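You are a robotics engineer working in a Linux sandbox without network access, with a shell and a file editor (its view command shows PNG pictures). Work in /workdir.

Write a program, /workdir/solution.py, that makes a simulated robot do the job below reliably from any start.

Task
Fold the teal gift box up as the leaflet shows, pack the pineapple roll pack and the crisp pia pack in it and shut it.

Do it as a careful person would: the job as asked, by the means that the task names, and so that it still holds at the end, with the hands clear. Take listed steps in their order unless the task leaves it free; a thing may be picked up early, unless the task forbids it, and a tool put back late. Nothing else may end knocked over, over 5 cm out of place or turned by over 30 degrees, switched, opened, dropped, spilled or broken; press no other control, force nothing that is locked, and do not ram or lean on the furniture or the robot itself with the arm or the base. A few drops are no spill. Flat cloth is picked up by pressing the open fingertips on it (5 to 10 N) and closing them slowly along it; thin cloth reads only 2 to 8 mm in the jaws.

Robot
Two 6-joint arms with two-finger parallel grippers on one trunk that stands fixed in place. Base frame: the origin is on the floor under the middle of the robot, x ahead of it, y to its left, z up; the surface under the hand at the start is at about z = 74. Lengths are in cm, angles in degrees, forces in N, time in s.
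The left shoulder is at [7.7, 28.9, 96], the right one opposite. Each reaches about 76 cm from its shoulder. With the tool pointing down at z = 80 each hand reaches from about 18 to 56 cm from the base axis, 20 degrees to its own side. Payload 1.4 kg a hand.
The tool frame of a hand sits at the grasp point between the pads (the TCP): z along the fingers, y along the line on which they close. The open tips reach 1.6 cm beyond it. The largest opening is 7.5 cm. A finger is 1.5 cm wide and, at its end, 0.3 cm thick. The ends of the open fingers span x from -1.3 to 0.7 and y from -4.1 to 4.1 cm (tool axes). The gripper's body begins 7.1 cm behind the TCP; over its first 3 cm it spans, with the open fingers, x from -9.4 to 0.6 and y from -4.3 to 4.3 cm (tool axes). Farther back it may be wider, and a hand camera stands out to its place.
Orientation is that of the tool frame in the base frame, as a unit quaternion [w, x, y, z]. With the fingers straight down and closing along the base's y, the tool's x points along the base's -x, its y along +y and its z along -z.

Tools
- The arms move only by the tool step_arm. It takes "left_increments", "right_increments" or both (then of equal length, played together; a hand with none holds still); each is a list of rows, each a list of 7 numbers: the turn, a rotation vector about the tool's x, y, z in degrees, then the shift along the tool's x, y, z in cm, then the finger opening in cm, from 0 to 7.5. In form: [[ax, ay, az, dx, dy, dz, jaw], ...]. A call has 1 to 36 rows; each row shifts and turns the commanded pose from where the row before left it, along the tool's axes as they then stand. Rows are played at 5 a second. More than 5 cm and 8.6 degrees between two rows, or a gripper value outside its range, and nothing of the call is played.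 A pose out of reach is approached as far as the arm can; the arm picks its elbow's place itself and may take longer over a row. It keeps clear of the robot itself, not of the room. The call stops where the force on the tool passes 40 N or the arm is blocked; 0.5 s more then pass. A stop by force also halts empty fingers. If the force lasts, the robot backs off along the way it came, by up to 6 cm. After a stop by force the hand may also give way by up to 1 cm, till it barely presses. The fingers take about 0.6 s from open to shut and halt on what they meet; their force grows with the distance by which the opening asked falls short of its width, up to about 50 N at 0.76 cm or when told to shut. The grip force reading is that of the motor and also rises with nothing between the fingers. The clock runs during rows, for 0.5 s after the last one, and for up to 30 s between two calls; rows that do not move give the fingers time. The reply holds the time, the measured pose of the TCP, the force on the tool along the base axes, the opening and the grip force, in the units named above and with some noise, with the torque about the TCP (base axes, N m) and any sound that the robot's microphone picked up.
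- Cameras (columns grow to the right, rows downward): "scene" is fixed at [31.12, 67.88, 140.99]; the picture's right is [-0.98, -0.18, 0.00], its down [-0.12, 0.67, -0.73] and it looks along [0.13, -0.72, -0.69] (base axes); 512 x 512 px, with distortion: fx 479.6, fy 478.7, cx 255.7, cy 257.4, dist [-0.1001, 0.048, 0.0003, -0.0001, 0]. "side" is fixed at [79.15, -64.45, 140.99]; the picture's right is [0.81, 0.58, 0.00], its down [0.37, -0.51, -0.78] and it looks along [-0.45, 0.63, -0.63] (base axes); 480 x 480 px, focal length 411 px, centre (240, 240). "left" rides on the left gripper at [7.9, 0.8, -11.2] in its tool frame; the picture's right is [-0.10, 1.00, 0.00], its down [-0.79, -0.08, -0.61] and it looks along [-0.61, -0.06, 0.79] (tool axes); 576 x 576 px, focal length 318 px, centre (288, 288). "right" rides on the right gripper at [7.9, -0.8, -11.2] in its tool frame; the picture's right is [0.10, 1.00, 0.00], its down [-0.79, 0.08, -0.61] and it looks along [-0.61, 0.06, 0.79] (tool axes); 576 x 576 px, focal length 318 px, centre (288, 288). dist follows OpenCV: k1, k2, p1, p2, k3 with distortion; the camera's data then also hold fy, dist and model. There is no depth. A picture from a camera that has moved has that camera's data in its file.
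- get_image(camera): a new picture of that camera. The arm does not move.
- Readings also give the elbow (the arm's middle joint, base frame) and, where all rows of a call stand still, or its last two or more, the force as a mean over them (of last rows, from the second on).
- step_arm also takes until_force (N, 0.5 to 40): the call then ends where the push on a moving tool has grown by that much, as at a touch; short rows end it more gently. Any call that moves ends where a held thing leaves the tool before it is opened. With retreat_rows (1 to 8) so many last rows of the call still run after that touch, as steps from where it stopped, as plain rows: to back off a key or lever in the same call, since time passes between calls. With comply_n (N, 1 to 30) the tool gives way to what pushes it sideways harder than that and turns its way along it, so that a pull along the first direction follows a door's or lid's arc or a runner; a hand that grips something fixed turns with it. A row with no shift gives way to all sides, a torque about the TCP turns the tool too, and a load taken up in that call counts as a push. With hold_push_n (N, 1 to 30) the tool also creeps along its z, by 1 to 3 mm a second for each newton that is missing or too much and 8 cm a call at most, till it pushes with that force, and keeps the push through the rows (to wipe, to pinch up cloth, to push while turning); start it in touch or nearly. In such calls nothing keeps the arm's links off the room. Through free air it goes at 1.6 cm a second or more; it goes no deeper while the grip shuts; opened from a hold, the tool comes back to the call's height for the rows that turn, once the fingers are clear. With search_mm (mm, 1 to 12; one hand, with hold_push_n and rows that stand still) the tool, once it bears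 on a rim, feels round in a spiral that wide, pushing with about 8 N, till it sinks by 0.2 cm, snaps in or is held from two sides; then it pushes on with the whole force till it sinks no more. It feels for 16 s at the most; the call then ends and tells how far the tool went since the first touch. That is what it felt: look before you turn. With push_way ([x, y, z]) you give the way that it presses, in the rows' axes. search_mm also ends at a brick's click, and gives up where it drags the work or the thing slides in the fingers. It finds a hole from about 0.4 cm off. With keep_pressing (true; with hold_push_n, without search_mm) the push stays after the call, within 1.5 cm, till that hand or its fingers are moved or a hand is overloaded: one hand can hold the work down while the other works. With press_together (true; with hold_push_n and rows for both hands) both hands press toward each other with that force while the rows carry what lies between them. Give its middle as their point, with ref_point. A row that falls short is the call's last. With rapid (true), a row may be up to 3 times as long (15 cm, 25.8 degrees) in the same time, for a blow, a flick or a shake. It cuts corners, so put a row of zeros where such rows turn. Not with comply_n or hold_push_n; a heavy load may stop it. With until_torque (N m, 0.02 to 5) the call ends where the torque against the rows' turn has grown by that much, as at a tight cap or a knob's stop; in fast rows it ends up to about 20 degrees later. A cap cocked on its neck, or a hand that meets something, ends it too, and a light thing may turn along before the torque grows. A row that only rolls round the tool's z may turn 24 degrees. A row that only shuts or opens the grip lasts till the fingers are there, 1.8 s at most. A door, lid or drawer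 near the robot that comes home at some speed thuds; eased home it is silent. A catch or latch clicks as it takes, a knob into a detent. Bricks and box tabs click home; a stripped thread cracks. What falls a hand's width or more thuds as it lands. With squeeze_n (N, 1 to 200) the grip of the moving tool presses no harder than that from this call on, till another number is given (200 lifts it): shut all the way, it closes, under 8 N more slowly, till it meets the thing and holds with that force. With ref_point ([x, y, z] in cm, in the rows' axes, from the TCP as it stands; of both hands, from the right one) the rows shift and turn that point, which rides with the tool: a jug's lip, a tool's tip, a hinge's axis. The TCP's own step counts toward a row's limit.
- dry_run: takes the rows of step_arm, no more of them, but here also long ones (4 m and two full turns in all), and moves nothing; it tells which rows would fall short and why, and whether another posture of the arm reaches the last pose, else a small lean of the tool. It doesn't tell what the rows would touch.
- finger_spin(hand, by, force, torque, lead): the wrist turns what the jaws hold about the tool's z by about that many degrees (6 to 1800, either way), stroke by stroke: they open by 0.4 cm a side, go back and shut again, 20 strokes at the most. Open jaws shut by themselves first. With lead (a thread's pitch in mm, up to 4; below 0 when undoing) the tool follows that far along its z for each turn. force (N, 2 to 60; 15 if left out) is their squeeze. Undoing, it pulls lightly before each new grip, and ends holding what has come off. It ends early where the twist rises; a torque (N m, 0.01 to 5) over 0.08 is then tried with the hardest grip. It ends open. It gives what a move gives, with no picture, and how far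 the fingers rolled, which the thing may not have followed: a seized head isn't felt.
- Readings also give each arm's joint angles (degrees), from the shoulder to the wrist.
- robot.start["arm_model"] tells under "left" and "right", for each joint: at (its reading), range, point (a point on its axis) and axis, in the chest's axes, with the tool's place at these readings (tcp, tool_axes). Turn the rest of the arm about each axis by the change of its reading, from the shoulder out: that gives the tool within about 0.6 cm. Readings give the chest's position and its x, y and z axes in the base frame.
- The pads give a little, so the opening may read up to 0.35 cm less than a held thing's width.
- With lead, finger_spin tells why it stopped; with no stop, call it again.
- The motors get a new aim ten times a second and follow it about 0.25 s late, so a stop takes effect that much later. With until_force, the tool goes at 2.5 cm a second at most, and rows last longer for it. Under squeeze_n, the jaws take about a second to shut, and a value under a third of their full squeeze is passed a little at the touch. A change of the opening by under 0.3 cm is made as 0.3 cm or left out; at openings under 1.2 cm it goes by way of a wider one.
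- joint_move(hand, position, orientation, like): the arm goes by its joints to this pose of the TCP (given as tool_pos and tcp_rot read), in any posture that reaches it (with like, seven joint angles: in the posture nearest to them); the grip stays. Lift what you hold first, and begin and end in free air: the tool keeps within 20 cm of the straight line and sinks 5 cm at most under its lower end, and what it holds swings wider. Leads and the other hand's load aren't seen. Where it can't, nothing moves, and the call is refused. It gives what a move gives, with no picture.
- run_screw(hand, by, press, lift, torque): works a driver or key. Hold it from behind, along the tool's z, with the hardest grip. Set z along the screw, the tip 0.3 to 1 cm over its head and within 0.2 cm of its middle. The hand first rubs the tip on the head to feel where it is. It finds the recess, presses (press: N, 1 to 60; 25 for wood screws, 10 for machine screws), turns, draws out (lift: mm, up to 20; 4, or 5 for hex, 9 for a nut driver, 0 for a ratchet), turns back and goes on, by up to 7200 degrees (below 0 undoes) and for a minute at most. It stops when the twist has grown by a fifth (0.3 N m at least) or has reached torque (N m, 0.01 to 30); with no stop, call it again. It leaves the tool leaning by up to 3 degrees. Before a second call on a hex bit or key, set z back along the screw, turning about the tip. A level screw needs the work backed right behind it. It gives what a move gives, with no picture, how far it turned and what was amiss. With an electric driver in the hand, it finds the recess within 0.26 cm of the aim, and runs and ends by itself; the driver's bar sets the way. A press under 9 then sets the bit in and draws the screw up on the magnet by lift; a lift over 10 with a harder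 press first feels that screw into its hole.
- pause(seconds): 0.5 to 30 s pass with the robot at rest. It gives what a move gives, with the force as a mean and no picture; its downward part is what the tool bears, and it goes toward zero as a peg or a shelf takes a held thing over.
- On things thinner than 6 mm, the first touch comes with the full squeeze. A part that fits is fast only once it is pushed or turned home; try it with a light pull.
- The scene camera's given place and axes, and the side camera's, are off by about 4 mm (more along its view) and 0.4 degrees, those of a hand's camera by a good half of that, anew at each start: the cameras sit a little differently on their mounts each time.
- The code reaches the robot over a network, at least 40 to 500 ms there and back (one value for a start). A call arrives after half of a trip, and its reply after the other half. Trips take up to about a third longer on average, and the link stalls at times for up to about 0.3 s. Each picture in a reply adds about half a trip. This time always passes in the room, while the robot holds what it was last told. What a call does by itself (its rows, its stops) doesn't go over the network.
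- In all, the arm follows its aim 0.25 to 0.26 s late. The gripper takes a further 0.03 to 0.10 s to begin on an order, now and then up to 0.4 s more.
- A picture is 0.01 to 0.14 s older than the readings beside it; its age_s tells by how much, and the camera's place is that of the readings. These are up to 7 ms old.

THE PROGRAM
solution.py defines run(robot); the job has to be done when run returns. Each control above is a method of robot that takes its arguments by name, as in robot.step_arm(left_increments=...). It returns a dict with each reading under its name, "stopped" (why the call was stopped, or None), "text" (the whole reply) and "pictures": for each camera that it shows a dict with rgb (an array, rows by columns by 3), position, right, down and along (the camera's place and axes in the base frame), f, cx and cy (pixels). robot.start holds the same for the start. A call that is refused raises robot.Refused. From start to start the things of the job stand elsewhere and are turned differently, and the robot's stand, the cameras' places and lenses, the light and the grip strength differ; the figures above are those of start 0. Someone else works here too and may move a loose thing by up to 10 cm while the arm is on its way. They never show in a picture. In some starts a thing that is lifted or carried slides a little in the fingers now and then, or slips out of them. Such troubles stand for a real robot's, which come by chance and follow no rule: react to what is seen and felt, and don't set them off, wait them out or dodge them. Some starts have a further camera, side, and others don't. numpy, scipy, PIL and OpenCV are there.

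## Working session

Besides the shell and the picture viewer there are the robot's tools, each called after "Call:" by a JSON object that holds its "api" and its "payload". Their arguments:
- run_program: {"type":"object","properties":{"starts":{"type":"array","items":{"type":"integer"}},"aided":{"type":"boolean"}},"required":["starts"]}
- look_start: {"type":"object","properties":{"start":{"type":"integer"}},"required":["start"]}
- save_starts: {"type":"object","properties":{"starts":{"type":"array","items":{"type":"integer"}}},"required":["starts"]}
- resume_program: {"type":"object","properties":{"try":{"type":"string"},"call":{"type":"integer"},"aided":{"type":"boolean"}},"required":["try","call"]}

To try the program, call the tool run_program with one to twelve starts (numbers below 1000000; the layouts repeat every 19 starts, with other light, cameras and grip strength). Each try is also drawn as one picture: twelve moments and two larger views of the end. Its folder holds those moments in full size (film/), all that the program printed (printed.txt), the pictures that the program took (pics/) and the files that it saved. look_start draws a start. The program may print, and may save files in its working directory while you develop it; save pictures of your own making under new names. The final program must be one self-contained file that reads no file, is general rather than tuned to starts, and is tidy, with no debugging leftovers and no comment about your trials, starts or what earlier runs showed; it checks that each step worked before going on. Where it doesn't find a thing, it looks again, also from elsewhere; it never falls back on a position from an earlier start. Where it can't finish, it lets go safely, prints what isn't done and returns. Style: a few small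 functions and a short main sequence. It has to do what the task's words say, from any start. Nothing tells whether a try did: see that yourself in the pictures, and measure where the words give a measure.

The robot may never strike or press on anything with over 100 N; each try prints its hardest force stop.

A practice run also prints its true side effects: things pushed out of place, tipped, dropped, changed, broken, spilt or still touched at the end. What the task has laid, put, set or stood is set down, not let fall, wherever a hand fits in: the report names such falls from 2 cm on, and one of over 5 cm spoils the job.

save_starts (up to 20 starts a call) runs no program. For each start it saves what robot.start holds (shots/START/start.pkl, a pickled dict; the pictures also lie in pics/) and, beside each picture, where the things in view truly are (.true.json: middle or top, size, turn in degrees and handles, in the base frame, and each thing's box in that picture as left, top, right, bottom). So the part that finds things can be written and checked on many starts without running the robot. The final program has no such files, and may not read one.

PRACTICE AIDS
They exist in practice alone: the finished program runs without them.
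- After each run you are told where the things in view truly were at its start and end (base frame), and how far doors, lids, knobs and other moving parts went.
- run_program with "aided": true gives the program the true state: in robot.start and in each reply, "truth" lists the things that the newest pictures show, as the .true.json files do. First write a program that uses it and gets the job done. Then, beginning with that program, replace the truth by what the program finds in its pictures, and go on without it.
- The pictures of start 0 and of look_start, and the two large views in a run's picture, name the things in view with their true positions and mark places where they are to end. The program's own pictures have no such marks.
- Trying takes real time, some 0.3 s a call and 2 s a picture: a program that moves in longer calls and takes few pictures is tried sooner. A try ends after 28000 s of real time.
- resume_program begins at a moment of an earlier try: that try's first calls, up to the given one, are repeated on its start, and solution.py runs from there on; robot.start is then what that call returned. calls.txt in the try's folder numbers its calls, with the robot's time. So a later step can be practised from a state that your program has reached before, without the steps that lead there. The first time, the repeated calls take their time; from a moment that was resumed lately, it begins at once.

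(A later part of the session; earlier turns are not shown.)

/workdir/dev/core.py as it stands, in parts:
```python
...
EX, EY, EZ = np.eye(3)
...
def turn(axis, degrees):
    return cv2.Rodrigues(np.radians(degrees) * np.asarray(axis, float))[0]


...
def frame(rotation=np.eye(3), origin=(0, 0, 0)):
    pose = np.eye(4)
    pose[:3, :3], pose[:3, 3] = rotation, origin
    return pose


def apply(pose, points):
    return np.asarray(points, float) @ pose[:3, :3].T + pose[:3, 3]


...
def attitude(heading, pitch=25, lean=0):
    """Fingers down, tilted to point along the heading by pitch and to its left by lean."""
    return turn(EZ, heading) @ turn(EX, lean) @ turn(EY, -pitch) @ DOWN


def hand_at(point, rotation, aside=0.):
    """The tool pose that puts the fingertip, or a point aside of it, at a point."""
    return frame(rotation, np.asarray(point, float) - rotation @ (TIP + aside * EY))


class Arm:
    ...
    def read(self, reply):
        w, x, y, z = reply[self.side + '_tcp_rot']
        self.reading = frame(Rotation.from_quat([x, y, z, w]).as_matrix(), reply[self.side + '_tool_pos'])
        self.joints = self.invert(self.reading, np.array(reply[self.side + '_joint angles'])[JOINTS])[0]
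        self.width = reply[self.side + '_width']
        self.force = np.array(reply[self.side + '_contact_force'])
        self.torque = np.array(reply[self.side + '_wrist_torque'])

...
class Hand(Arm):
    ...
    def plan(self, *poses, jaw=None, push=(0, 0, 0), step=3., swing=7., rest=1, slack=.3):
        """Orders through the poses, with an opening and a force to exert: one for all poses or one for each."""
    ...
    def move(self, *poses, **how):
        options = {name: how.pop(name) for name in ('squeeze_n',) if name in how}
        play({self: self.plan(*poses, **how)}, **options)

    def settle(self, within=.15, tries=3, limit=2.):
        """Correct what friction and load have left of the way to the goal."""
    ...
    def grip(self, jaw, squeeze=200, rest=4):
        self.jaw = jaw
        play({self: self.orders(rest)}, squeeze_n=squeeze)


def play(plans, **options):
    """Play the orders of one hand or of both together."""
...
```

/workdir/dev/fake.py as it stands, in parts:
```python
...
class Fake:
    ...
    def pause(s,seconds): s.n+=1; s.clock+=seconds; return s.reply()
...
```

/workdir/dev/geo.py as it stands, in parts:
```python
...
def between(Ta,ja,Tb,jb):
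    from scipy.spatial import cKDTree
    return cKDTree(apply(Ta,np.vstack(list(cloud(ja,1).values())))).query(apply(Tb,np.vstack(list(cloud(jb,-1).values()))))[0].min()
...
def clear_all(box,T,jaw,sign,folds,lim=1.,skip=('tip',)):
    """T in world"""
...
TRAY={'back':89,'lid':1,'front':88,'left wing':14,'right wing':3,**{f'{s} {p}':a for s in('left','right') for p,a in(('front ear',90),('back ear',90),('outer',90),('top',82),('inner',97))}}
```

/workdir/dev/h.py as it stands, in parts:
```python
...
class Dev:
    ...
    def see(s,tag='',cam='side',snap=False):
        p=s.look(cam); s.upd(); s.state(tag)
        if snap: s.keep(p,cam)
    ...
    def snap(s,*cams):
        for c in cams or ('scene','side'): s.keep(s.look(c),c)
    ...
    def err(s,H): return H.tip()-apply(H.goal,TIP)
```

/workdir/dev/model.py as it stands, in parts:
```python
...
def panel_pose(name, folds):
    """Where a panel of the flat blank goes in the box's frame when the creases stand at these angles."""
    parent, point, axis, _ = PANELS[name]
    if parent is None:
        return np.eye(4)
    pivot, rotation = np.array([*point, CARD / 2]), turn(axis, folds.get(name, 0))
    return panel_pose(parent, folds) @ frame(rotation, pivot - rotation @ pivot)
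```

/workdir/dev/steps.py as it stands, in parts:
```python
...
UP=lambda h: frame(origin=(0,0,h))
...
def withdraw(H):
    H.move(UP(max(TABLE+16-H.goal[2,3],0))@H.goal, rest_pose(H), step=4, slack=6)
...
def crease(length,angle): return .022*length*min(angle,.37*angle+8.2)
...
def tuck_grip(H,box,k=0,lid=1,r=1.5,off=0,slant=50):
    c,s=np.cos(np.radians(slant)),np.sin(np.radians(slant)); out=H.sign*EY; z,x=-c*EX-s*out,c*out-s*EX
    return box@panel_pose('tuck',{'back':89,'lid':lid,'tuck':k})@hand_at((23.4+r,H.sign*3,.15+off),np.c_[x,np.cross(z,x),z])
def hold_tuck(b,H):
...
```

View /tmp/a.png

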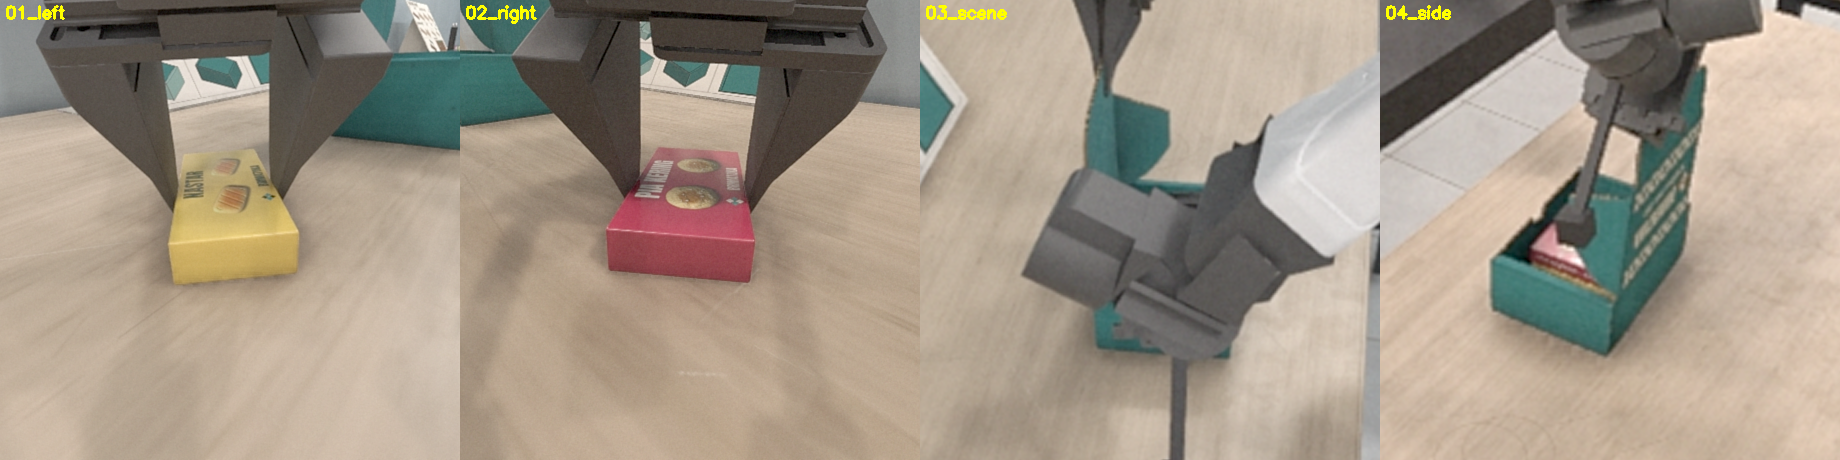

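```bash
cd /workdir; cat >> dev/steps.py <<'E'
def tuck_point(lid,k,y,r=3.2,off=.4): return apply(panel_pose('tuck',{'back':89.5,'lid':lid,'tuck':k}),(23.4+r,y,.15-off))
def tuck_force(lid,k):
    p=tuck_point(lid,k,0); J=np.degrees(np.array([tuck_point(lid+1,k,0)-p,tuck_point(lid,k+1,0)-p]))
    return np.linalg.pinv(J)@(crease(14.4,max(lid,0))-4*np.sin(np.radians(lid+9)),crease(13.4,k))
def close_lid(b,G,H):
    s=H.sign; rot=attitude(-s*90,35,s*22); Rb=b.box[:3,:3]; box=b.box
    at=lambda lid,k,off=.4:box@hand_at(tuck_point(lid,k,s*1.2,off=off),rot)
    def drag(way): H.move(*[at(*w) for w in way],push=[Rb@tuck_force(*w) for w in way],step=.8)
    H.move(frame(origin=(-3,s*17,3))@at(0,85),slack=3)
    G.move(*[tuck_grip(G,box,k,-1) for k in np.linspace(10,84,8)],slack=2); G.settle(.3,1); b.see('bent %s'%b.err(G))
    H.move(frame(origin=(0,s*7,2.5))@at(-1,84),at(-1,84,1.8),jaw=0,squeeze_n=200); H.settle(.2,2)
    H.move(at(-1,85),push=Rb@tuck_force(0,85),step=.5); b.see('touch %s'%b.err(H))
    G.grip(3); drag([(-1,92),(0,100)]); H.settle(.2,1); b.see('over %s'%b.err(H))
    G.move(frame(origin=-s*9*Rb[:,1]+3*EZ)@G.goal,slack=3); b.see('let go %s'%b.err(H))
    drag([(10,106),(20,109),(32,110)]); H.settle(.2,1); b.see('32 %s'%b.err(H))
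    stop=lambda x,y,z:box@hand_at((x,-s*y,z),attitude(s*90,40,s*10))
    G.move(stop(4,17,16),stop(9,12,10),stop(8,0,4),jaw=0,slack=2); G.move(stop(6.4,0,3.7),step=.5,push=-2*Rb[:,0]); G.settle(.2,1); b.see('stop %s'%b.err(G))
    drag([(44,112),(54,114)]); H.settle(.2,2); b.see('54 %s'%b.err(H),snap=True)
    drag([(62,114),(70,110)]); H.settle(.3,1); b.see('70 %s'%b.err(H),snap=True)
    H.move(at(70,110,1.2),at(70,110,2.5),UP(6)@at(70,110,2.5),step=.7); b.see('released')
    top=lambda lid,off:box@hand_at(apply(panel_pose('lid',{'back':89.5,'lid':lid}),(21.5,s*1.2,.15-off)),attitude(-s*90,30,s*5))
    H.move(top(68,2.5)); H.move(top(70,.3),top(80,.3),top(90,.3),push=[-EZ,-3*EZ,-7*EZ],step=.7); b.robot.pause(seconds=5); b.see('pressed %s'%b.err(H))
    H.move(top(90,1),top(90,8)); G.move(stop(8,0,4),stop(8,10,12)); withdraw(H); withdraw(G); b.see('end',snap=True); b.robot.pause(seconds=20); b.see('later')
E
cat > solution.py <<E
import sys; sys.path.insert(0,'/workdir/dev')
from h import *; from steps import *
def run(robot):
    b=Dev(robot,parent='076'); L,R=b.hands
    b.see(); close_lid(b,R,L)
E
dev/py dev/fake.py 076 311
cat > /tmp/t.py <<E
from geo import *
from steps import *
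box=frame(turn(EZ,5),(41.6,2.1,74)); s=1
F={**TRAY,'left wing':88,'right wing':88}
H=type('H',(),{'sign':-1})
for k in 30,60,84: print(k,clear_all(box,tuck_grip(H,box,k,-1),3,-1,{**F,'tuck':k,'lid':-1},1.2))
for w in (0,85),(0,100),(32,110),(54,114),(70,110):
    print(w,tuck_point(*w,1.2),tuck_force(*w),clear_all(box,box@hand_at(tuck_point(*w,1.2),attitude(-90,35,22)),0,1,{**F,'lid':w[0],'tuck':w[1]},1))
for p in (4,17,16),(9,12,10),(8,0,4),(6.4,0,3.7): print(p,clear_all(box,box@hand_at((p[0],-p[1],p[2]),attitude(90,40,10)),0,-1,{**F,'lid':32,'tuck':110},1.2))
E
dev/py /tmp/t.py
```

```text
ok 345
30 J5 49
60 J3 39
84 finger/right wing 0.4, J4 7
(0, 85) [ 2.9  1.2 18.4] [ 1.1  0.  -3.9] J6 62
(0, 100) [ 2.8  1.2 17.6] [ 1.2  0.  -4.1] J6 62
(32, 110) [-2.4  1.2 13.8] [ 3.1  0.  -3.2] J3 50
(54, 114) [-4.4  1.2 10. ] [ 4.2  0.  -2. ] finger/tuck 0.5, J3 43
(70, 110) [-5.2  1.2  7.1] [ 4.4  0.  -0.9] finger/lid 0.5, finger/tuck 0.2, J3 39
(4, 17, 16) J4 4
(9, 12, 10) J4 5
(8, 0, 4) J3 14
(6.4, 0, 3.7) finger/back -0.1, finger/lid -0.1, body/lid -0.1, body/right wing 1.0, J3 28  call 316 {'hands': 2.0}
  call 317 {'hands': 1.4}
  call 319 {'hands': 1.9}
  call 320 {'hands': 0.3}
  call 322 {'hands': 2.8}
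  call 335 {'hands': 1.7}
  call 336 {'hands': 1.8}
```

```bash
cd /workdir; cat > /tmp/t.py <<E
from geo import *
from steps import *
box=frame(turn(EZ,5),(41.6,2.1,74)); s=1
F={**TRAY,'left wing':88,'right wing':88}
H=type('H',(),{'sign':-1})
for att,y in ((-90,35,22),1.2),((-75,48,15),2),((-70,52,15),2.5),((-60,50,10),2.5):
  print(att)
  for w in (0,85),(0,100),(32,110),(54,114),(70,110):
    T=box@hand_at(tuck_point(*w,y),attitude(*att))
    print('  ',w,clear_all(box,T,0,1,{**F,'lid':w[0],'tuck':w[1]},1),round(between(T,0,tuck_grip(H,box,84,-1),3),1) if w[0]==0 else '')
for att in (90,48,20),(100,45,15),(90,35,22):
  for p in (9,10,8),(8,0,4),(6.4,0,3.7): print(att,p,clear_all(box,box@hand_at((p[0],-p[1],p[2]),attitude(*att)),0,-1,{**F,'lid':32,'tuck':110},1.2))
E
dev/py /tmp/t.py
```

```text
(-90, 35, 22)
   (0, 85) J6 62 2.4
   (0, 100) J6 62 2.1
   (32, 110) J3 50 
   (54, 114) finger/tuck 0.5, J3 43 
   (70, 110) finger/lid 0.5, finger/tuck 0.2, J3 39 
(-75, 48, 15)
   (0, 85) finger/tuck 0.9, J3 58 3.6
   (0, 100) J3 56 3.6
   (32, 110) finger/tuck 1.0, J3 41 
   (54, 114) finger/tuck 0.5, J3 34 
   (70, 110) finger/lid 0.4, finger/tuck 0.3, J3 30 
(-70, 52, 15)
   (0, 85) finger/tuck 0.8, J3 52 4.1
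   (0, 100) J3 51 4.2
   (32, 110) J3 36 
   (54, 114) finger/tuck 0.6, J3 29 
   (70, 110) finger/lid 0.5, finger/tuck 0.4, J3 25 
(-60, 50, 10)
   (0, 85) finger/tuck 0.9, J3 55 4.0
   (0, 100) J3 53 4.0
   (32, 110) J3 39 
   (54, 114) finger/lid 0.7, finger/tuck 0.6, J3 32 
   (70, 110) finger/lid 0.1, finger/tuck 0.0, J3 28 
(90, 48, 20) (9, 10, 8) J3 0 MISS 4.1
(90, 48, 20) (8, 0, 4) J3 0 MISS 10.3
(90, 48, 20) (6.4, 0, 3.7) finger/back 0.1, finger/lid 0.2, body/lid 0.6, body/right wing 1.0, J3 8
(100, 45, 15) (9, 10, 8) J3 0 MISS 15.0
(100, 45, 15) (8, 0, 4) housing/table -1.8, J3 0 MISS 11.9
(100, 45, 15) (6.4, 0, 3.7) finger/back 0.2, finger/lid 0.3, body/lid 1.1, J3 0 MISS 6.2
(90, 35, 22) (9, 10, 8) housing/table -0.0, J3 0 MISS 12.3
(90, 35, 22) (8, 0, 4) housing/table -5.4, housing/base 0.8, housing/back 0.8, wrist/back -0.0, wrist/lid -0.1, wrist/right back ear 0.4, wrist/right wing 0.0, wrist/right outer 0.4, wrist/right top 0.2, wrist/right inner 0.3, forearm/back 0.3, forearm/lid -0.1, forearm/right back ear 0.5, forearm/right wing 0.0, forearm/right outer 0.2, forearm/right top 0.4, forearm/right inner 0.9, J3 0 MISS 17.9
(90, 35, 22) (6.4, 0, 3.7) finger/back 0.2, finger/lid 0.4, housing/table -2.2, wrist/lid 1.0, forearm/lid 0.3, forearm/tuck 1.0, forearm/right wing 0.3, J3 0 MISS 12.6
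```

```bash
cd /workdir; cat > /tmp/t.py <<E
from geo import *
from steps import *
box=frame(turn(EZ,3),(42.5,1,74)); s=1
F={**TRAY,'left wing':88,'right wing':88}
for att in (90,35,10),(90,45,10),(80,40,10),(90,30,5):
  for p in (2,17,16),(7.5,9,11),(7.5,0,9),(7.3,0,4.7),(6.6,0,4.7): print(att,p,clear_all(box,box@hand_at((p[0],-p[1],p[2]),attitude(*att)),0,-1,{**F,'lid':36,'tuck':110},1.2))
E
dev/py /tmp/t.py
```

```text
(90, 35, 10) (2, 17, 16) J4 8
(90, 35, 10) (7.5, 9, 11) J4 8
(90, 35, 10) (7.5, 0, 9) J3 0 MISS 6.0
(90, 35, 10) (7.3, 0, 4.7) finger/back 0.8, finger/lid 0.8, J3 9
(90, 35, 10) (6.6, 0, 4.7) finger/back 0.1, finger/lid 0.1, J3 17
(90, 45, 10) (2, 17, 16) J4 10
(90, 45, 10) (7.5, 9, 11) J4 16
(90, 45, 10) (7.5, 0, 9) J3 22
(90, 45, 10) (7.3, 0, 4.7) finger/back 0.7, finger/lid 0.7, J3 29
(90, 45, 10) (6.6, 0, 4.7) finger/back 0.0, finger/lid 0.0, body/lid 0.6, J3 34
(80, 40, 10) (2, 17, 16) J4 21
(80, 40, 10) (7.5, 9, 11) J4 28
(80, 40, 10) (7.5, 0, 9) J3 32
(80, 40, 10) (7.3, 0, 4.7) finger/back 0.6, finger/lid 0.6, body/lid 0.8, J3 38
(80, 40, 10) (6.6, 0, 4.7) finger/back -0.1, finger/lid -0.1, body/lid 0.3, J3 41
(90, 30, 5) (2, 17, 16) J4 15
(90, 30, 5) (7.5, 9, 11) J4 16
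(90, 30, 5) (7.5, 0, 9) J3 6
(90, 30, 5) (7.3, 0, 4.7) finger/back 0.6, finger/lid 0.6, J3 19
(90, 30, 5) (6.6, 0, 4.7) finger/back -0.0, finger/lid -0.0, body/lid 0.9, J3 24
```

```bash
cd /workdir; python3 - <<'E'
s=open('dev/steps.py').read()
s=s.replace("rot=attitude(-s*90,35,s*22)","rot=attitude(-s*72,50,s*15)").replace("tuck_point(lid,k,s*1.2,off=off)","tuck_point(lid,k,s*2,off=off)")
s=s.replace("drag([(10,106),(20,109),(32,110)])","drag([(10,106),(20,109),(38,111)])")
s=s.replace("attitude(s*90,40,s*10))","attitude(s*87,42,s*10))")
s=s.replace("G.move(stop(4,17,16),stop(9,12,10),stop(8,0,4),jaw=0,slack=2); G.move(stop(6.4,0,3.7),step=.5,push=-2*Rb[:,0])","G.move(stop(2,17,15),stop(7.8,11,9),stop(7.8,-1,5),jaw=0,slack=2); G.move(stop(6.4,-1,4.7),step=.5,push=-1.5*Rb[:,0])")
s=s.replace("drag([(44,112),(54,114)])","drag([(46,112),(54,114)])")
s=s.replace("G.move(stop(8,0,4),stop(8,10,12))","G.move(stop(8,-1,5),stop(7.8,11,10),slack=2)")
s=s.replace("(21.5,s*1.2,.15-off)),attitude(-s*90,30,s*5))","(21.5,s*1.2,.15-off)),attitude(-s*75,35,s*8))")
open('dev/steps.py','w').write(s)
E
dev/py dev/fake.py 076 311
```

```text
ok 345  call 316 {'hands': 2.6}
  call 319 {'hands': 3.0}
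  call 320 {'hands': 2.2}
  call 335 {'hands': 1.8}
  call 336 {'hands': 2.2}
  call 339 {'hands': 2.8}
```

```bash
cd /workdir; python3 - <<'E'
s=open('dev/steps.py').read()
s=s.replace("H.move(at(70,110,1.2),at(70,110,2.5),UP(6)@at(70,110,2.5),step=.7); b.see('released')","H.move(at(70,110,1.2),at(70,110,2.5),UP(6)@at(70,110,2.5),step=.7); G.move(stop(8,-1,5),stop(7.8,11,10),slack=2); withdraw(G); b.see('released')")
s=s.replace(" G.move(stop(8,-1,5),stop(7.8,11,10),slack=2); withdraw(H); withdraw(G);"," withdraw(H);")
open('dev/steps.py','w').write(s)
E
dev/py dev/fake.py 076 311
```

```text
ok 345  call 316 {'hands': 2.6}
  call 319 {'hands': 3.0}
  call 320 {'hands': 2.2}
```

Call:
{"api": "resume_program", "payload": {"try": "076_start0", "call": 311, "aided": true}}

```text
start 0: the program ran to its end; ended at 632 s after 42 calls; force stops 0; side effects: none; picture: runs/077_start0/film.png
truly, at the start (base frame, cm): teal gift box middle [40.6, -2.6, 74.1], turned -77.0 degrees; pineapple roll pack middle [43.1, 26.3, 74.9], turned -55.0 degrees; teal gift box inside top [41.0, -2.5, 74.3], turned -77.0 degrees; crisp pia pack middle [38.5, -33.0, 74.9], turned 35.0 degrees; teal gift box right front ear middle [34.4, -14.9, 74.1], turned to -0.0 degrees (shut 90.0, open 0.0); teal gift box left front ear middle [29.7, 5.8, 74.1], turned to -0.0 degrees (shut 90.0, open 0.0); teal gift box left wall top middle [37.3, 11.8, 74.1], turned to 0.0 degrees (shut 90.0, open 0.0); teal gift box right outer wall middle [43.1, -13.7, 74.1], turned to -0.0 degrees (shut 90.0, open 0.0); teal gift box left outer wall middle [38.1, 8.5, 74.1], turned to -0.0 degrees (shut 90.0, open 0.0); teal gift box left inner wall middle [36.6, 15.0, 74.1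], turned to 0.0 degrees (shut 90.0, open 0.0); teal gift box right wall top middle [43.9, -17.0, 74.1], turned to 0.0 degrees (shut 90.0, open 0.0); teal gift box right inner wall middle [44.6, -20.3, 74.1], turned to 0.0 degrees (shut 90.0, open 0.0); teal gift box front wall middle [31.9, -4.6, 74.1], turned to 0.0 degrees (shut 90.0, open 0.0); teal gift box right back ear middle [51.6, -11.0, 74.1], turned to 0.0 degrees (shut 90.0, open 0.0); teal gift box left back ear middle [46.9, 9.7, 74.1], turned to 0.0 degrees (shut 90.0, open 0.0); teal gift box back wall middle [49.4, -0.6, 74.1], turned to -0.0 degrees (shut 90.0, open 0.0)
truly, at the end (base frame, cm): teal gift box middle [38.5, 1.8, 74.1], turned -76.0 degrees; pineapple roll pack middle [38.5, 1.8, 75.2], turned 13.0 degrees; teal gift box inside top [38.9, 1.9, 74.3], turned -76.0 degrees; crisp pia pack middle [38.4, 1.7, 77.0], turned 13.0 degrees; teal gift box left lid wing middle [36.5, 8.8, 81.8], turned to 89.3 degrees (shut 90.0, open 0.0); teal gift box left wall top middle [36.5, 9.6, 80.3], turned to 82.0 degrees (shut 90.0, open 0.0); teal gift box left outer wall middle [36.5, 9.9, 77.2], turned to 89.6 degrees (shut 90.0, open 0.0); teal gift box left inner wall middle [36.6, 9.2, 77.3], turned to 97.2 degrees (shut 90.0, open 0.0); teal gift box right lid wing middle [39.9, -5.3, 81.8], turned to 88.1 degrees (shut 90.0, open 0.0); teal gift box right wall top middle [40.4, -6.0, 80.3], turned to 82.0 degrees (shut 90.0, open 0.0); teal gift box right front ear middle [37.2, -6.8, 77.1], turned to 89.5 degrees (shut 90.0, open 0.0); teal gift box tuck flap middle [32.4, 0.3, 86.9], turned to 37.2 degrees (shut 90.0, open 0.0); teal gift box right outer wall middle [40.5, -6.3, 77.2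], turned to 89.6 degrees (shut 90.0, open 0.0); teal gift box lid middle [39.5, 2.1, 83.6], turned to 53.0 degrees (shut 90.0, open 0.0); teal gift box right inner wall middle [40.3, -5.6, 77.3], turned to 97.3 degrees (shut 90.0, open 0.0); teal gift box front wall middle [32.7, 0.4, 77.2], turned to 90.1 degrees (shut 90.0, open 0.0)
truly, parts that move: teal gift box right front ear turns from 90 (shut) to 0 (open) degrees: -0 at the start, -0 to 89.5 on the way, 89.5 at the end; teal gift box left front ear turns from 90 (shut) to 0 (open) degrees: -0 at the start, -0 to -0 on the way, -0 at the end; teal gift box left wall top turns from 90 (shut) to 0 (open) degrees: 0 at the start, 0 to 82 on the way, 82 at the end; teal gift box right outer wall turns from 90 (shut) to 0 (open) degrees: -0 at the start, -0 to 89.6 on the way, 89.6 at the end; teal gift box left outer wall turns from 90 (shut) to 0 (open) degrees: -0 at the start, -0 to 89.6 on the way, 89.6 at the end; teal gift box left inner wall turns from 90 (shut) to 0 (open) degrees: 0 at the start, 0 to 97.2 on the way, 97.2 at the end; teal gift box right wall top turns from 90 (shut) to 0 (open) degrees: 0 at the start, 0 to 82 on the way, 82 at the end; teal gift box right inner wall turns from 90 (shut) to 0 (open) degrees: 0 at the start, 0 to 97.3 on the way, 97.3 at the end
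resume 552.6 552.6
#312  ([41.6, 2.1, 74.2], 5.0, 0) F=90 B=90 LO=90 LT=82 LI=97 RO=90 RT=82 RI=97 lid=-2 LW=89 RW=88 tk=2
#315 bent [-0.25  0.16 -0.  ] ([43.2, 2.5, 74.1], 6.0, 0) F=90 B=90 RFe=90 LT=82 LI=97 RO=90 RT=82 RI=97 lid=4 LW=89 RW=88 tk=77
#320 touch [ 0.32  0.27 -0.47] ([43.3, 2.6, 74.1], 6.0, 0) F=90 B=90 RFe=90 LT=82 LI=97 RO=90 RT=82 RI=97 lid=4 LW=89 RW=88 tk=77
#324 over [0.65 0.22 0.11] ([43.3, 2.6, 74.1], 6.0, 0) F=90 B=91 RFe=90 LT=82 LI=97 RO=90 RT=82 RI=97 lid=12 LW=89 RW=88 tk=58
#326 let go [0.41 0.14 0.05] ([43.4, 2.5, 74.1], 7.0, 0) F=90 B=91 LO=90 LT=82 LI=97 RO=90 RT=82 RI=97 lid=13 LW=89 RW=87 tk=57
#329 32 [0.95 0.41 0.31] ([43.2, 2.5, 74.2], 8.0, 0) F=90 B=91 RFe=90 LO=90 LT=82 LI=97 RT=82 RI=97 lid=51 LW=89 RW=88 tk=44
#333 stop [-0.56 -0.39 -0.61] ([41.1, 2.1, 74.1], 7.0, 0) F=90 B=91 LO=90 LT=82 LI=97 RO=90 RT=82 RI=97 lid=48 LW=89 RW=88 tk=43
#337 54 [ 0.1  -0.08  0.11] ([39.5, 2.0, 74.1], 12.0, 0) F=90 B=91 LO=90 LT=82 LI=97 RO=90 RT=82 RI=97 lid=62 LW=89 RW=88 tk=43
#340 70 [ 1.36 -0.15  1.06] ([38.8, 1.9, 74.1], 13.0, 0) F=90 B=91 LO=90 LT=82 LI=97 RO=90 RT=82 RI=97 lid=72 LW=89 RW=89 tk=43
#344 released ([38.4, 1.9, 74.1], 14.0, 0) F=90 B=91 RFe=90 LO=90 LT=82 LI=97 RT=82 RI=97 lid=50 LW=89 RW=88 tk=43
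#348 pressed [-0.17  0.26 -0.23] ([38.5, 1.8, 74.1], 14.0, 0) F=90 B=91 LO=90 LT=82 LI=97 RO=90 RT=82 RI=97 lid=87 LW=89 RW=89 tk=37
#351 end ([38.5, 1.8, 74.1], 14.0, 0) F=90 RFe=90 LO=90 LT=82 LI=97 RO=90 RT=82 RI=97 lid=53 LW=89 RW=88 tk=37
#353 later ([38.5, 1.8, 74.1], 14.0, 0) F=90 RFe=90 LO=90 LT=82 LI=97 RO=90 RT=82 RI=97 lid=53 LW=89 RW=88 tk=37
```

```bash
cd /workdir
python3 - <<'E'
s=open('dev/steps.py').read()
a=s.index('def close_lid')
s=s[:a]+'''def close_lid(b,G,H):
    s=H.sign; rot=attitude(-s*72,50,s*17); box=b.box
    at=lambda lid,k,off=.2,jaw=0:box@hand_at(tuck_point(lid,k,s*2,3.,off),rot,s*jaw/2)
    force=lambda *w:box[:3,:3]@tuck_force(*w)
    def drag(way,jaw=0): return H.plan(*[at(*w,jaw=jaw) for w in way],jaw=jaw,push=[force(*w) for w in way],step=.8)
    H.move(frame(origin=(-3,s*17,3))@at(0,85),slack=3)
    G.move(*[UP(-.1)@tuck_grip(G,box,k,-2) for k in np.linspace(10,86,8)],push=-4*EZ,slack=2); G.settle(.3,1); b.see('bent %s'%b.err(G)); box=b.box
    H.move(frame(origin=(0,s*7,3))@at(-1,84,.2,4.5),at(-1,84,2.2,4.5),jaw=4.5,squeeze_n=200); H.settle(.2,2)
    H.move(at(-1,86,.2,4.5),step=.7); H.move(at(-1,90,.2,4.5),at(-1,92,.2,2.7),jaw=[4.5,2.7],push=force(0,90),step=.5); b.see('touch %s'%b.err(H))
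    G.move(UP(-.2)@G.goal,jaw=1.4,rest=3); b.see('opened %s'%b.err(H))
    G.move(G.goal@frame(origin=(0,0,-6)),frame(origin=-s*7*box[:3,1]+3*EZ)@G.goal@frame(origin=(0,0,-6)),slack=3); b.see('let go %s'%b.err(H))
    play({H:drag([(-1,100),(3,108)],2.7)}); b.see('over %s'%b.err(H))
    play({H:drag([(12,110),(24,112),(38,113)],2.7)}); H.settle(.2,1); b.see('38 %s'%b.err(H))
    stop=lambda x,y,z:box@hand_at((x,-s*y,z),attitude(s*87,42,s*10))
    G.move(stop(2,17,15),stop(7.8,11,9),stop(7.8,-1,5),jaw=0,slack=2); G.move(stop(6.6,-1,4.7),step=.5); G.settle(.2,1); b.see('stop %s'%b.err(G))
    play({H:drag([(46,115),(54,116)],2.7),G:G.plan(stop(6.5,-1,4.7),push=-2*box[:3,0])}); H.settle(.2,2); b.see('54 %s'%b.err(H),snap=True)
    play({H:drag([(62,116),(70,112)],2.7)}); H.settle(.3,1); b.see('70 %s'%b.err(H),snap=True)
    play({H:H.plan(at(70,110,1.2,2.7),at(70,110,2.5,2.7),UP(6)@at(70,110,2.5,2.7),step=.7),G:G.plan(stop(8,-1,5))}); G.move(stop(7.8,11,10),slack=2); withdraw(G); b.see('released')
    top=lambda lid,off:b.box@hand_at(apply(panel_pose('lid',{'back':90,'lid':lid}),(21.5,s*1.2,.15-off)),attitude(-s*75,35,s*8))
    H.move(top(68,2.5),jaw=0); H.move(top(70,.3),top(80,.3),top(90,.3),push=[-EZ,-3*EZ,-7*EZ],step=.7); b.robot.pause(seconds=5); b.see('pressed %s'%b.err(H))
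    H.move(top(90,1),top(90,8)); withdraw(H); b.see('end',snap=True); b.robot.pause(seconds=20); b.see('later')
'''
open('dev/steps.py','w').write(s)
E
dev/py dev/fake.py 076 311
```

```text
ok 347  call 316 {'hands': 1.6}
  call 317 {'hands': 1.0}
  call 318 {'hands': 0.8}
  call 320 {'hands': 2.1}
  call 322 {'right MISS ': 0.4}
```

```bash
cd /workdir; sed -i "s/23.4+r,H.sign\*3,.15+off/23.4+r,H.sign*4.3,.15+off/; s/tuck_point(lid,k,s\*2,3.,off)/tuck_point(lid,k,s*2.8,3.,off)/; s/stop(7.8,-1,5)/stop(7.8,-2,5)/; s/stop(6.6,-1,4.7)/stop(6.6,-2,4.7)/; s/stop(6.5,-1,4.7)/stop(6.5,-2,4.7)/; s/stop(8,-1,5)/stop(8,-2,5)/" dev/steps.py
cat > solution.py <<E
import sys; sys.path.insert(0,'/workdir/dev')
from h import *; from steps import *
def run(robot):
    b=Dev(robot,parent='076'); L,R=b.hands
    b.see(); R.move(R.goal,jaw=2,rest=3); R.move(tuck_grip(R,b.box)); R.settle(.3,1); R.grip(0,50); R.move(UP(-.1)@R.goal,push=-4*EZ); close_lid(b,R,L)
E
dev/py dev/fake.py 076 311
```

```text
ok 351  call 321 {'hands': 2.9}
  call 322 {'hands': 2.6}
  call 326 {'right MISS ': 0.4}
```

Call:
{"api": "resume_program", "payload": {"try": "076_start0", "call": 311, "aided": true}}

```text
start 0: the program ran to its end; ended at 639 s after 49 calls; force stops 0; side effects: none; picture: runs/078_start0/film.png
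truly, at the start (base frame, cm): teal gift box middle [40.6, -2.6, 74.1], turned -77.0 degrees; pineapple roll pack middle [43.1, 26.3, 74.9], turned -55.0 degrees; teal gift box inside top [41.0, -2.5, 74.3], turned -77.0 degrees; crisp pia pack middle [38.5, -33.0, 74.9], turned 35.0 degrees; teal gift box right front ear middle [34.4, -14.9, 74.1], turned to -0.0 degrees (shut 90.0, open 0.0); teal gift box left front ear middle [29.7, 5.8, 74.1], turned to -0.0 degrees (shut 90.0, open 0.0); teal gift box left wall top middle [37.3, 11.8, 74.1], turned to 0.0 degrees (shut 90.0, open 0.0); teal gift box right outer wall middle [43.1, -13.7, 74.1], turned to -0.0 degrees (shut 90.0, open 0.0); teal gift box left outer wall middle [38.1, 8.5, 74.1], turned to -0.0 degrees (shut 90.0, open 0.0); teal gift box left inner wall middle [36.6, 15.0, 74.1], turned to 0.0 degrees (shut 90.0, open 0.0); teal gift box right wall top middle [43.9, -17.0, 74.1], turned to 0.0 degrees (shut 90.0, open 0.0); teal gift box right inner wall middle [44.6, -20.3, 74.1], turned to 0.0 degrees (shut 90.0, open 0.0); teal gift box front wall middle [31.9, -4.6, 74.1], turned to 0.0 degrees (shut 90.0, open 0.0); teal gift box right back ear middle [51.6, -11.0, 74.1], turned to 0.0 degrees (shut 90.0, open 0.0); teal gift box left back ear middle [46.9, 9.7, 74.1], turned to 0.0 degrees (shut 90.0, open 0.0); teal gift box back wall middle [49.4, -0.6, 74.1], turned to -0.0 degrees (shut 90.0, open 0.0)
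truly, at the end (base frame, cm): teal gift box middle [41.3, 8.7, 74.1], turned -81.0 degrees; pineapple roll pack middle [41.3, 8.8, 75.2], turned 10.0 degrees; teal gift box inside top [41.7, 8.8, 74.3], turned -81.0 degrees; crisp pia pack middle [41.2, 8.5, 77.0], turned 10.0 degrees; teal gift box left lid wing middle [43.5, 16.4, 86.0], turned to 89.0 degrees (shut 90.0, open 0.0); teal gift box left wall top middle [40.0, 16.7, 80.3], turned to 82.1 degrees (shut 90.0, open 0.0); teal gift box left outer wall middle [40.0, 17.0, 77.2], turned to 89.6 degrees (shut 90.0, open 0.0); teal gift box left inner wall middle [40.1, 16.3, 77.3], turned to 97.2 degrees (shut 90.0, open 0.0); teal gift box tuck flap middle [44.3, 9.2, 93.0], turned to 59.8 degrees (shut 90.0, open 0.0); teal gift box lid middle [46.9, 9.6, 86.0], turned to 0.9 degrees (shut 90.0, open 0.0); teal gift box front wall middle [35.4, 7.8, 77.2], turned to 89.4 degrees (shut 90.0, open 0.0); teal gift box back wall middle [47.1, 9.6, 77.2], turned to 90.8 degrees (shut 90.0, open 0.0); teal gift box right lid wing middle [45.7, 2.1, 86.0], turned to 87.8 degrees (shut 90.0, open 0.0); teal gift box right wall top middle [42.5, 0.8, 80.3], turned to 82.0 degrees (shut 90.0, open 0.0); teal gift box right inner wall middle [42.4, 1.2, 77.3], turned to 97.3 degrees (shut 90.0, open 0.0); teal gift box right outer wall middle [42.6, 0.5, 77.2], turned to 89.6 degrees (shut 90.0, open 0.0)
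truly, parts that move: teal gift box right front ear turns from 90 (shut) to 0 (open) degrees: -0 at the start, -0 to 89.5 on the way, 89.5 at the end; teal gift box left front ear turns from 90 (shut) to 0 (open) degrees: -0 at the start, -0 to -0 on the way, -0 at the end; teal gift box left wall top turns from 90 (shut) to 0 (open) degrees: 0 at the start, 0 to 82.1 on the way, 82.1 at the end; teal gift box right outer wall turns from 90 (shut) to 0 (open) degrees: -0 at the start, -0 to 89.6 on the way, 89.6 at the end; teal gift box left outer wall turns from 90 (shut) to 0 (open) degrees: -0 at the start, -0 to 89.6 on the way, 89.6 at the end; teal gift box left inner wall turns from 90 (shut) to 0 (open) degrees: 0 at the start, 0 to 97.2 on the way, 97.2 at the end; teal gift box right wall top turns from 90 (shut) to 0 (open) degrees: 0 at the start, 0 to 82 on the way, 82 at the end; teal gift box right inner wall turns from 90 (shut) to 0 (open) degrees: 0 at the start, 0 to 97.3 on the way, 97.3 at the end
resume 552.6 552.6
#312  ([41.6, 2.1, 74.2], 5.0, 0) B=90 RBe=90 LO=90 LT=82 LI=97 RO=90 RT=82 RI=97 lid=-2 LW=89 RW=88 tk=2
#321 bent [ 0.01 -0.   -0.2 ] ([41.5, 2.0, 74.6], 5.0, 5) F=90 B=90 RFe=90 RBe=90 LT=82 RO=90 RT=82 RI=97 lid=2 LW=89 RW=88 tk=85
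#327 touch [ 0.58  0.26 -0.09] ([41.5, 2.1, 74.6], 5.0, 5) B=90 RFe=90 RBe=90 LT=82 LI=97 RO=90 RT=82 RI=97 lid=2 LW=89 RW=88 tk=86
#329 opened [ 0.55  0.26 -0.09] ([41.5, 2.1, 74.6], 5.0, 4) B=90 RFe=90 RBe=90 LT=82 LI=97 RO=90 RT=82 RI=97 LW=89 RW=88 tk=86
#331 let go [ 0.18  0.18 -0.31] ([42.1, 2.1, 74.1], 1.0, 0) F=90 B=89 LO=90 LT=82 LI=97 RO=90 RT=82 RI=97 LW=89 RW=88 tk=87
#333 over [0.47 0.08 0.21] ([42.1, 2.1, 74.1], 1.0, 0) F=90 B=89 LO=90 LT=82 LI=97 RO=90 RT=82 RI=97 lid=3 LW=89 RW=88 tk=95
#336 38 [-0.45  0.74 -1.26] ([42.1, 2.1, 74.1], 1.0, 0) F=90 B=91 RFe=90 LO=90 LT=82 LI=97 RT=82 RI=97 LW=89 RW=88 tk=60
#340 stop [0.72 0.22 1.27] ([41.3, 9.0, 74.1], 14.0, 0) F=90 B=91 RFe=90 RBe=90 LT=82 RO=90 RT=82 RI=97 lid=5 LW=89 RW=88 tk=60
#344 54 [ 0.04 -0.04  0.12] ([40.8, 9.4, 74.1], 13.0, 0) F=90 B=91 RFe=90 RBe=90 LT=82 RO=90 RT=82 RI=97 lid=4 LW=89 RW=88 tk=60
#347 70 [0.83 0.04 0.51] ([40.8, 9.4, 74.1], 13.0, 0) F=90 B=91 RFe=90 RBe=90 LT=82 LI=97 RO=90 RT=82 RI=97 lid=4 RW=88 tk=60
#351 released ([41.3, 8.7, 74.1], 9.0, 0) F=90 RFe=90 RBe=90 LT=82 LI=97 RO=90 RT=82 RI=97 LW=89 RW=88 tk=60
#355 pressed [-1.96  1.2  -2.07] ([41.3, 8.7, 74.1], 9.0, 0) F=89 B=91 RFe=90 RBe=90 LO=90 LT=82 LI=97 RO=90 RT=82 RI=97 LW=89
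#358 end ([41.3, 8.7, 74.1], 9.0, 0) F=89 B=91 RFe=90 LO=90 LT=82 LI=97 RT=82 RI=97 LW=89 RW=88 tk=60
#360 later ([41.3, 8.7, 74.1], 9.0, 0) F=89 B=91 RFe=90 LO=90 LT=82 LI=97 RT=82 RI=97 LW=89 RW=88 tk=60
```

```bash
cd /workdir
cat > solution.py <<E
import sys; sys.path.insert(0,'/workdir/dev')
from h import *; from steps import *
def run(robot):
    b=Dev(robot,parent='078'); H,G=b.hands
    b.see(); s=1; rot=attitude(-s*72,50,s*17); box=b.box
    at=lambda lid,k,off=.2,jaw=0:box@hand_at(tuck_point(lid,k,s*2.8,3.,off),rot,s*jaw/2)
    force=lambda *w:box[:3,:3]@tuck_force(*w)
    def drag(way,jaw=0): return H.plan(*[at(*w,jaw=jaw) for w in way],jaw=jaw,push=[force(*w) for w in way],step=.8)
    for w in (0,105),(3,114),(9,116),(14,117),(19,118),(25,118),(32,118),(38,118):
        play({H:drag([w],2.7)}); H.settle(.2,1); b.see('%s %s %s'%(w,b.err(H),H.force))
    b.snap('left','side')
E
dev/py dev/fake.py 078 330
```

```text
ok 349
```

Call:
{"api": "resume_program", "payload": {"try": "078_start0", "call": 330, "aided": true}}

```text
start 0: the program ran to its end; ended at 593 s after 26 calls; force stops 0; side effects: none; picture: runs/079_start0/film.png
truly, at the start (base frame, cm): teal gift box middle [40.6, -2.6, 74.1], turned -77.0 degrees; pineapple roll pack middle [43.1, 26.3, 74.9], turned -55.0 degrees; teal gift box inside top [41.0, -2.5, 74.3], turned -77.0 degrees; crisp pia pack middle [38.5, -33.0, 74.9], turned 35.0 degrees; teal gift box right front ear middle [34.4, -14.9, 74.1], turned to -0.0 degrees (shut 90.0, open 0.0); teal gift box left front ear middle [29.7, 5.8, 74.1], turned to -0.0 degrees (shut 90.0, open 0.0); teal gift box left wall top middle [37.3, 11.8, 74.1], turned to 0.0 degrees (shut 90.0, open 0.0);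 teal gift box right outer wall middle [43.1, -13.7, 74.1], turned to -0.0 degrees (shut 90.0, open 0.0); teal gift box left outer wall middle [38.1, 8.5, 74.1], turned to -0.0 degrees (shut 90.0, open 0.0); teal gift box left inner wall middle [36.6, 15.0, 74.1], turned to 0.0 degrees (shut 90.0, open 0.0); teal gift box right wall top middle [43.9, -17.0, 74.1], turned to 0.0 degrees (shut 90.0, open 0.0); teal gift box right inner wall middle [44.6, -20.3, 74.1], turned to 0.0 degrees (shut 90.0, open 0.0); teal gift box front wall middle [31.9, -4.6, 74.1], turned to 0.0 degrees (shut 90.0, open 0.0); teal gift box right back ear middle [51.6, -11.0, 74.1], turned to 0.0 degrees (shut 90.0, open 0.0); teal gift box left back ear middle [46.9, 9.7, 74.1], turned to 0.0 degrees (shut 90.0, open 0.0); teal gift box back wall middle [49.4, -0.6, 74.1], turned to -0.0 degrees (shut 90.0, open 0.0)
truly, at the end (base frame, cm): teal gift box middle [42.1, 2.1, 74.1], turned -89.0 degrees; pineapple roll pack middle [42.0, 2.2, 75.2], turned 1.0 degrees; teal gift box inside top [42.5, 2.1, 74.3], turned -89.0 degrees; crisp pia pack middle [41.9, 2.1, 77.0], turned 1.0 degrees; teal gift box left lid wing middle [45.5, 9.4, 86.1], turned to 89.3 degrees (shut 90.0, open 0.0); teal gift box left wall top middle [42.0, 10.1, 80.3], turned to 82.0 degrees (shut 90.0, open 0.0); teal gift box tuck flap middle [45.3, 2.1, 92.7], turned to 67.2 degrees (shut 90.0, open 0.0); teal gift box lid middle [47.9, 2.2, 86.0], turned to -0.4 degrees (shut 90.0, open 0.0); teal gift box front wall middle [36.2, 2.0, 77.2], turned to 89.5 degrees (shut 90.0, open 0.0); teal gift box left front ear middle [38.7, 10.0, 77.1], turned to 89.5 degrees (shut 90.0, open 0.0); teal gift box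 left inner wall middle [42.0, 9.7, 77.3], turned to 97.2 degrees (shut 90.0, open 0.0); teal gift box left outer wall middle [42.0, 10.4, 77.2], turned to 89.6 degrees (shut 90.0, open 0.0); teal gift box right lid wing middle [45.7, -5.1, 86.1], turned to 87.9 degrees (shut 90.0, open 0.0); teal gift box right wall top middle [42.2, -5.9, 80.3], turned to 82.0 degrees (shut 90.0, open 0.0); teal gift box back wall middle [48.0, 2.2, 77.2], turned to 90.9 degrees (shut 90.0, open 0.0); teal gift box right inner wall middle [42.2, -5.5, 77.3], turned to 97.3 degrees (shut 90.0, open 0.0)
truly, parts that move: teal gift box right front ear turns from 90 (shut) to 0 (open) degrees: -0 at the start, -0 to 89.5 on the way, 89.5 at the end; teal gift box left front ear turns from 90 (shut) to 0 (open) degrees: -0 at the start, -0 to 89.5 on the way, 89.5 at the end; teal gift box left wall top turns from 90 (shut) to 0 (open) degrees: 0 at the start, 0 to 82 on the way, 82 at the end; teal gift box right outer wall turns from 90 (shut) to 0 (open) degrees: -0 at the start, -0 to 89.6 on the way, 89.6 at the end; teal gift box left outer wall turns from 90 (shut) to 0 (open) degrees: -0 at the start, -0 to 89.6 on the way, 89.6 at the end; teal gift box left inner wall turns from 90 (shut) to 0 (open) degrees: 0 at the start, 0 to 97.2 on the way, 97.2 at the end; teal gift box right wall top turns from 90 (shut) to 0 (open) degrees: 0 at the start, 0 to 82 on the way, 82 at the end; teal gift box right inner wall turns from 90 (shut) to 0 (open) degrees: 0 at the start, 0 to 97.3 on the way, 97.3 at the end
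resume 575.7 575.7
#331  ([42.1, 2.1, 74.1], 1.0, 0) F=90 B=89 LO=90 LT=82 LI=97 RO=90 RT=82 RI=97 LW=89 RW=88 tk=87
#334 (0, 105) [ 0.14  0.04 -0.03] [-0.7  0.1  4.2] ([42.1, 2.1, 74.3], 1.0, 1) F=90 B=89 LO=90 LT=82 LI=97 RO=90 RT=82 RI=97 LW=89 RW=88 tk=96
#336 (3, 114) [-0.06 -0.1  -0.04] [ 1.5 -1.1  4.4] ([42.1, 2.1, 74.3], 1.0, 1) F=90 B=89 LO=90 LT=82 LI=97 RO=90 RT=82 RI=97 LW=89 RW=88 tk=107
#339 (9, 116) [0.18 0.1  0.11] [ 2.8 -1.4  1.8] ([42.1, 2.1, 74.1], 1.0, 0) F=90 B=90 LO=90 LT=82 LI=97 RO=90 RT=82 RI=97 lid=4 LW=89 RW=88 tk=108
#342 (14, 117) [ 0.36 -0.08  0.36] [ 1.9 -1.   1.3] ([42.1, 2.1, 74.1], 1.0, 0) F=90 B=90 LO=90 LT=82 LI=97 RO=90 RT=82 RI=97 lid=6 LW=89 RW=88 tk=109
#345 (19, 118) [ 0.65 -0.07  0.48] [ 1.7 -1.8  3.6] ([42.1, 2.1, 74.1], 1.0, 0) F=90 B=90 LO=90 LT=82 LI=97 RO=90 RT=82 RI=97 lid=9 LW=89 RW=88 tk=112
#348 (25, 118) [ 0.79 -0.02  0.72] [ 2.2 -1.4  3.1] ([42.1, 2.1, 74.1], 1.0, 0) F=90 B=91 RFe=90 LO=90 LT=82 LI=97 RT=82 RI=97 lid=12 LW=89 RW=88 tk=113
#351 (32, 118) [-0.63  0.77 -1.52] [-0.1  1.   0.9] ([42.1, 2.1, 74.1], 1.0, 0) F=90 B=91 RFe=90 LO=90 LT=82 LI=97 RT=82 RI=97 LW=89 RW=88 tk=68
#354 (38, 118) [ 0.08  0.47 -0.52] [ 2.1 -0.7 -1.6] ([42.1, 2.1, 74.1], 1.0, 0) F=90 B=91 RFe=90 LO=90 LT=82 LI=97 RT=82 RI=97 LW=89 RW=88 tk=67
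```

```bash
cd /workdir; cat > solution.py <<E
import sys; sys.path.insert(0,'/workdir/dev')
from h import *; from steps import *
def run(robot):
    b=Dev(robot,parent='079'); H,G=b.hands
    b.see(); box=b.box; withdraw(H)
    at=lambda lid,off=.45,y=4:box@hand_at(apply(panel_pose('lid',{'back':90,'lid':lid}),(20,y,.15-off)),attitude(-80,50,-10))
    H.move(at(0,2,17),at(0,2),jaw=0,slack=3); H.settle()
    for w in 4,9,14,19,25,32,40,50:
        H.move(at(w),step=.5); H.settle(.2,1); b.see('%s %s %s'%(w,b.err(H),H.force))
E
dev/py dev/fake.py 079 352; tail -3 runs/079_start0/calls.txt
```

```text
ok 371
354 592.6 s get_image
355 592.7 s get_image
356 592.8 s get_image
```

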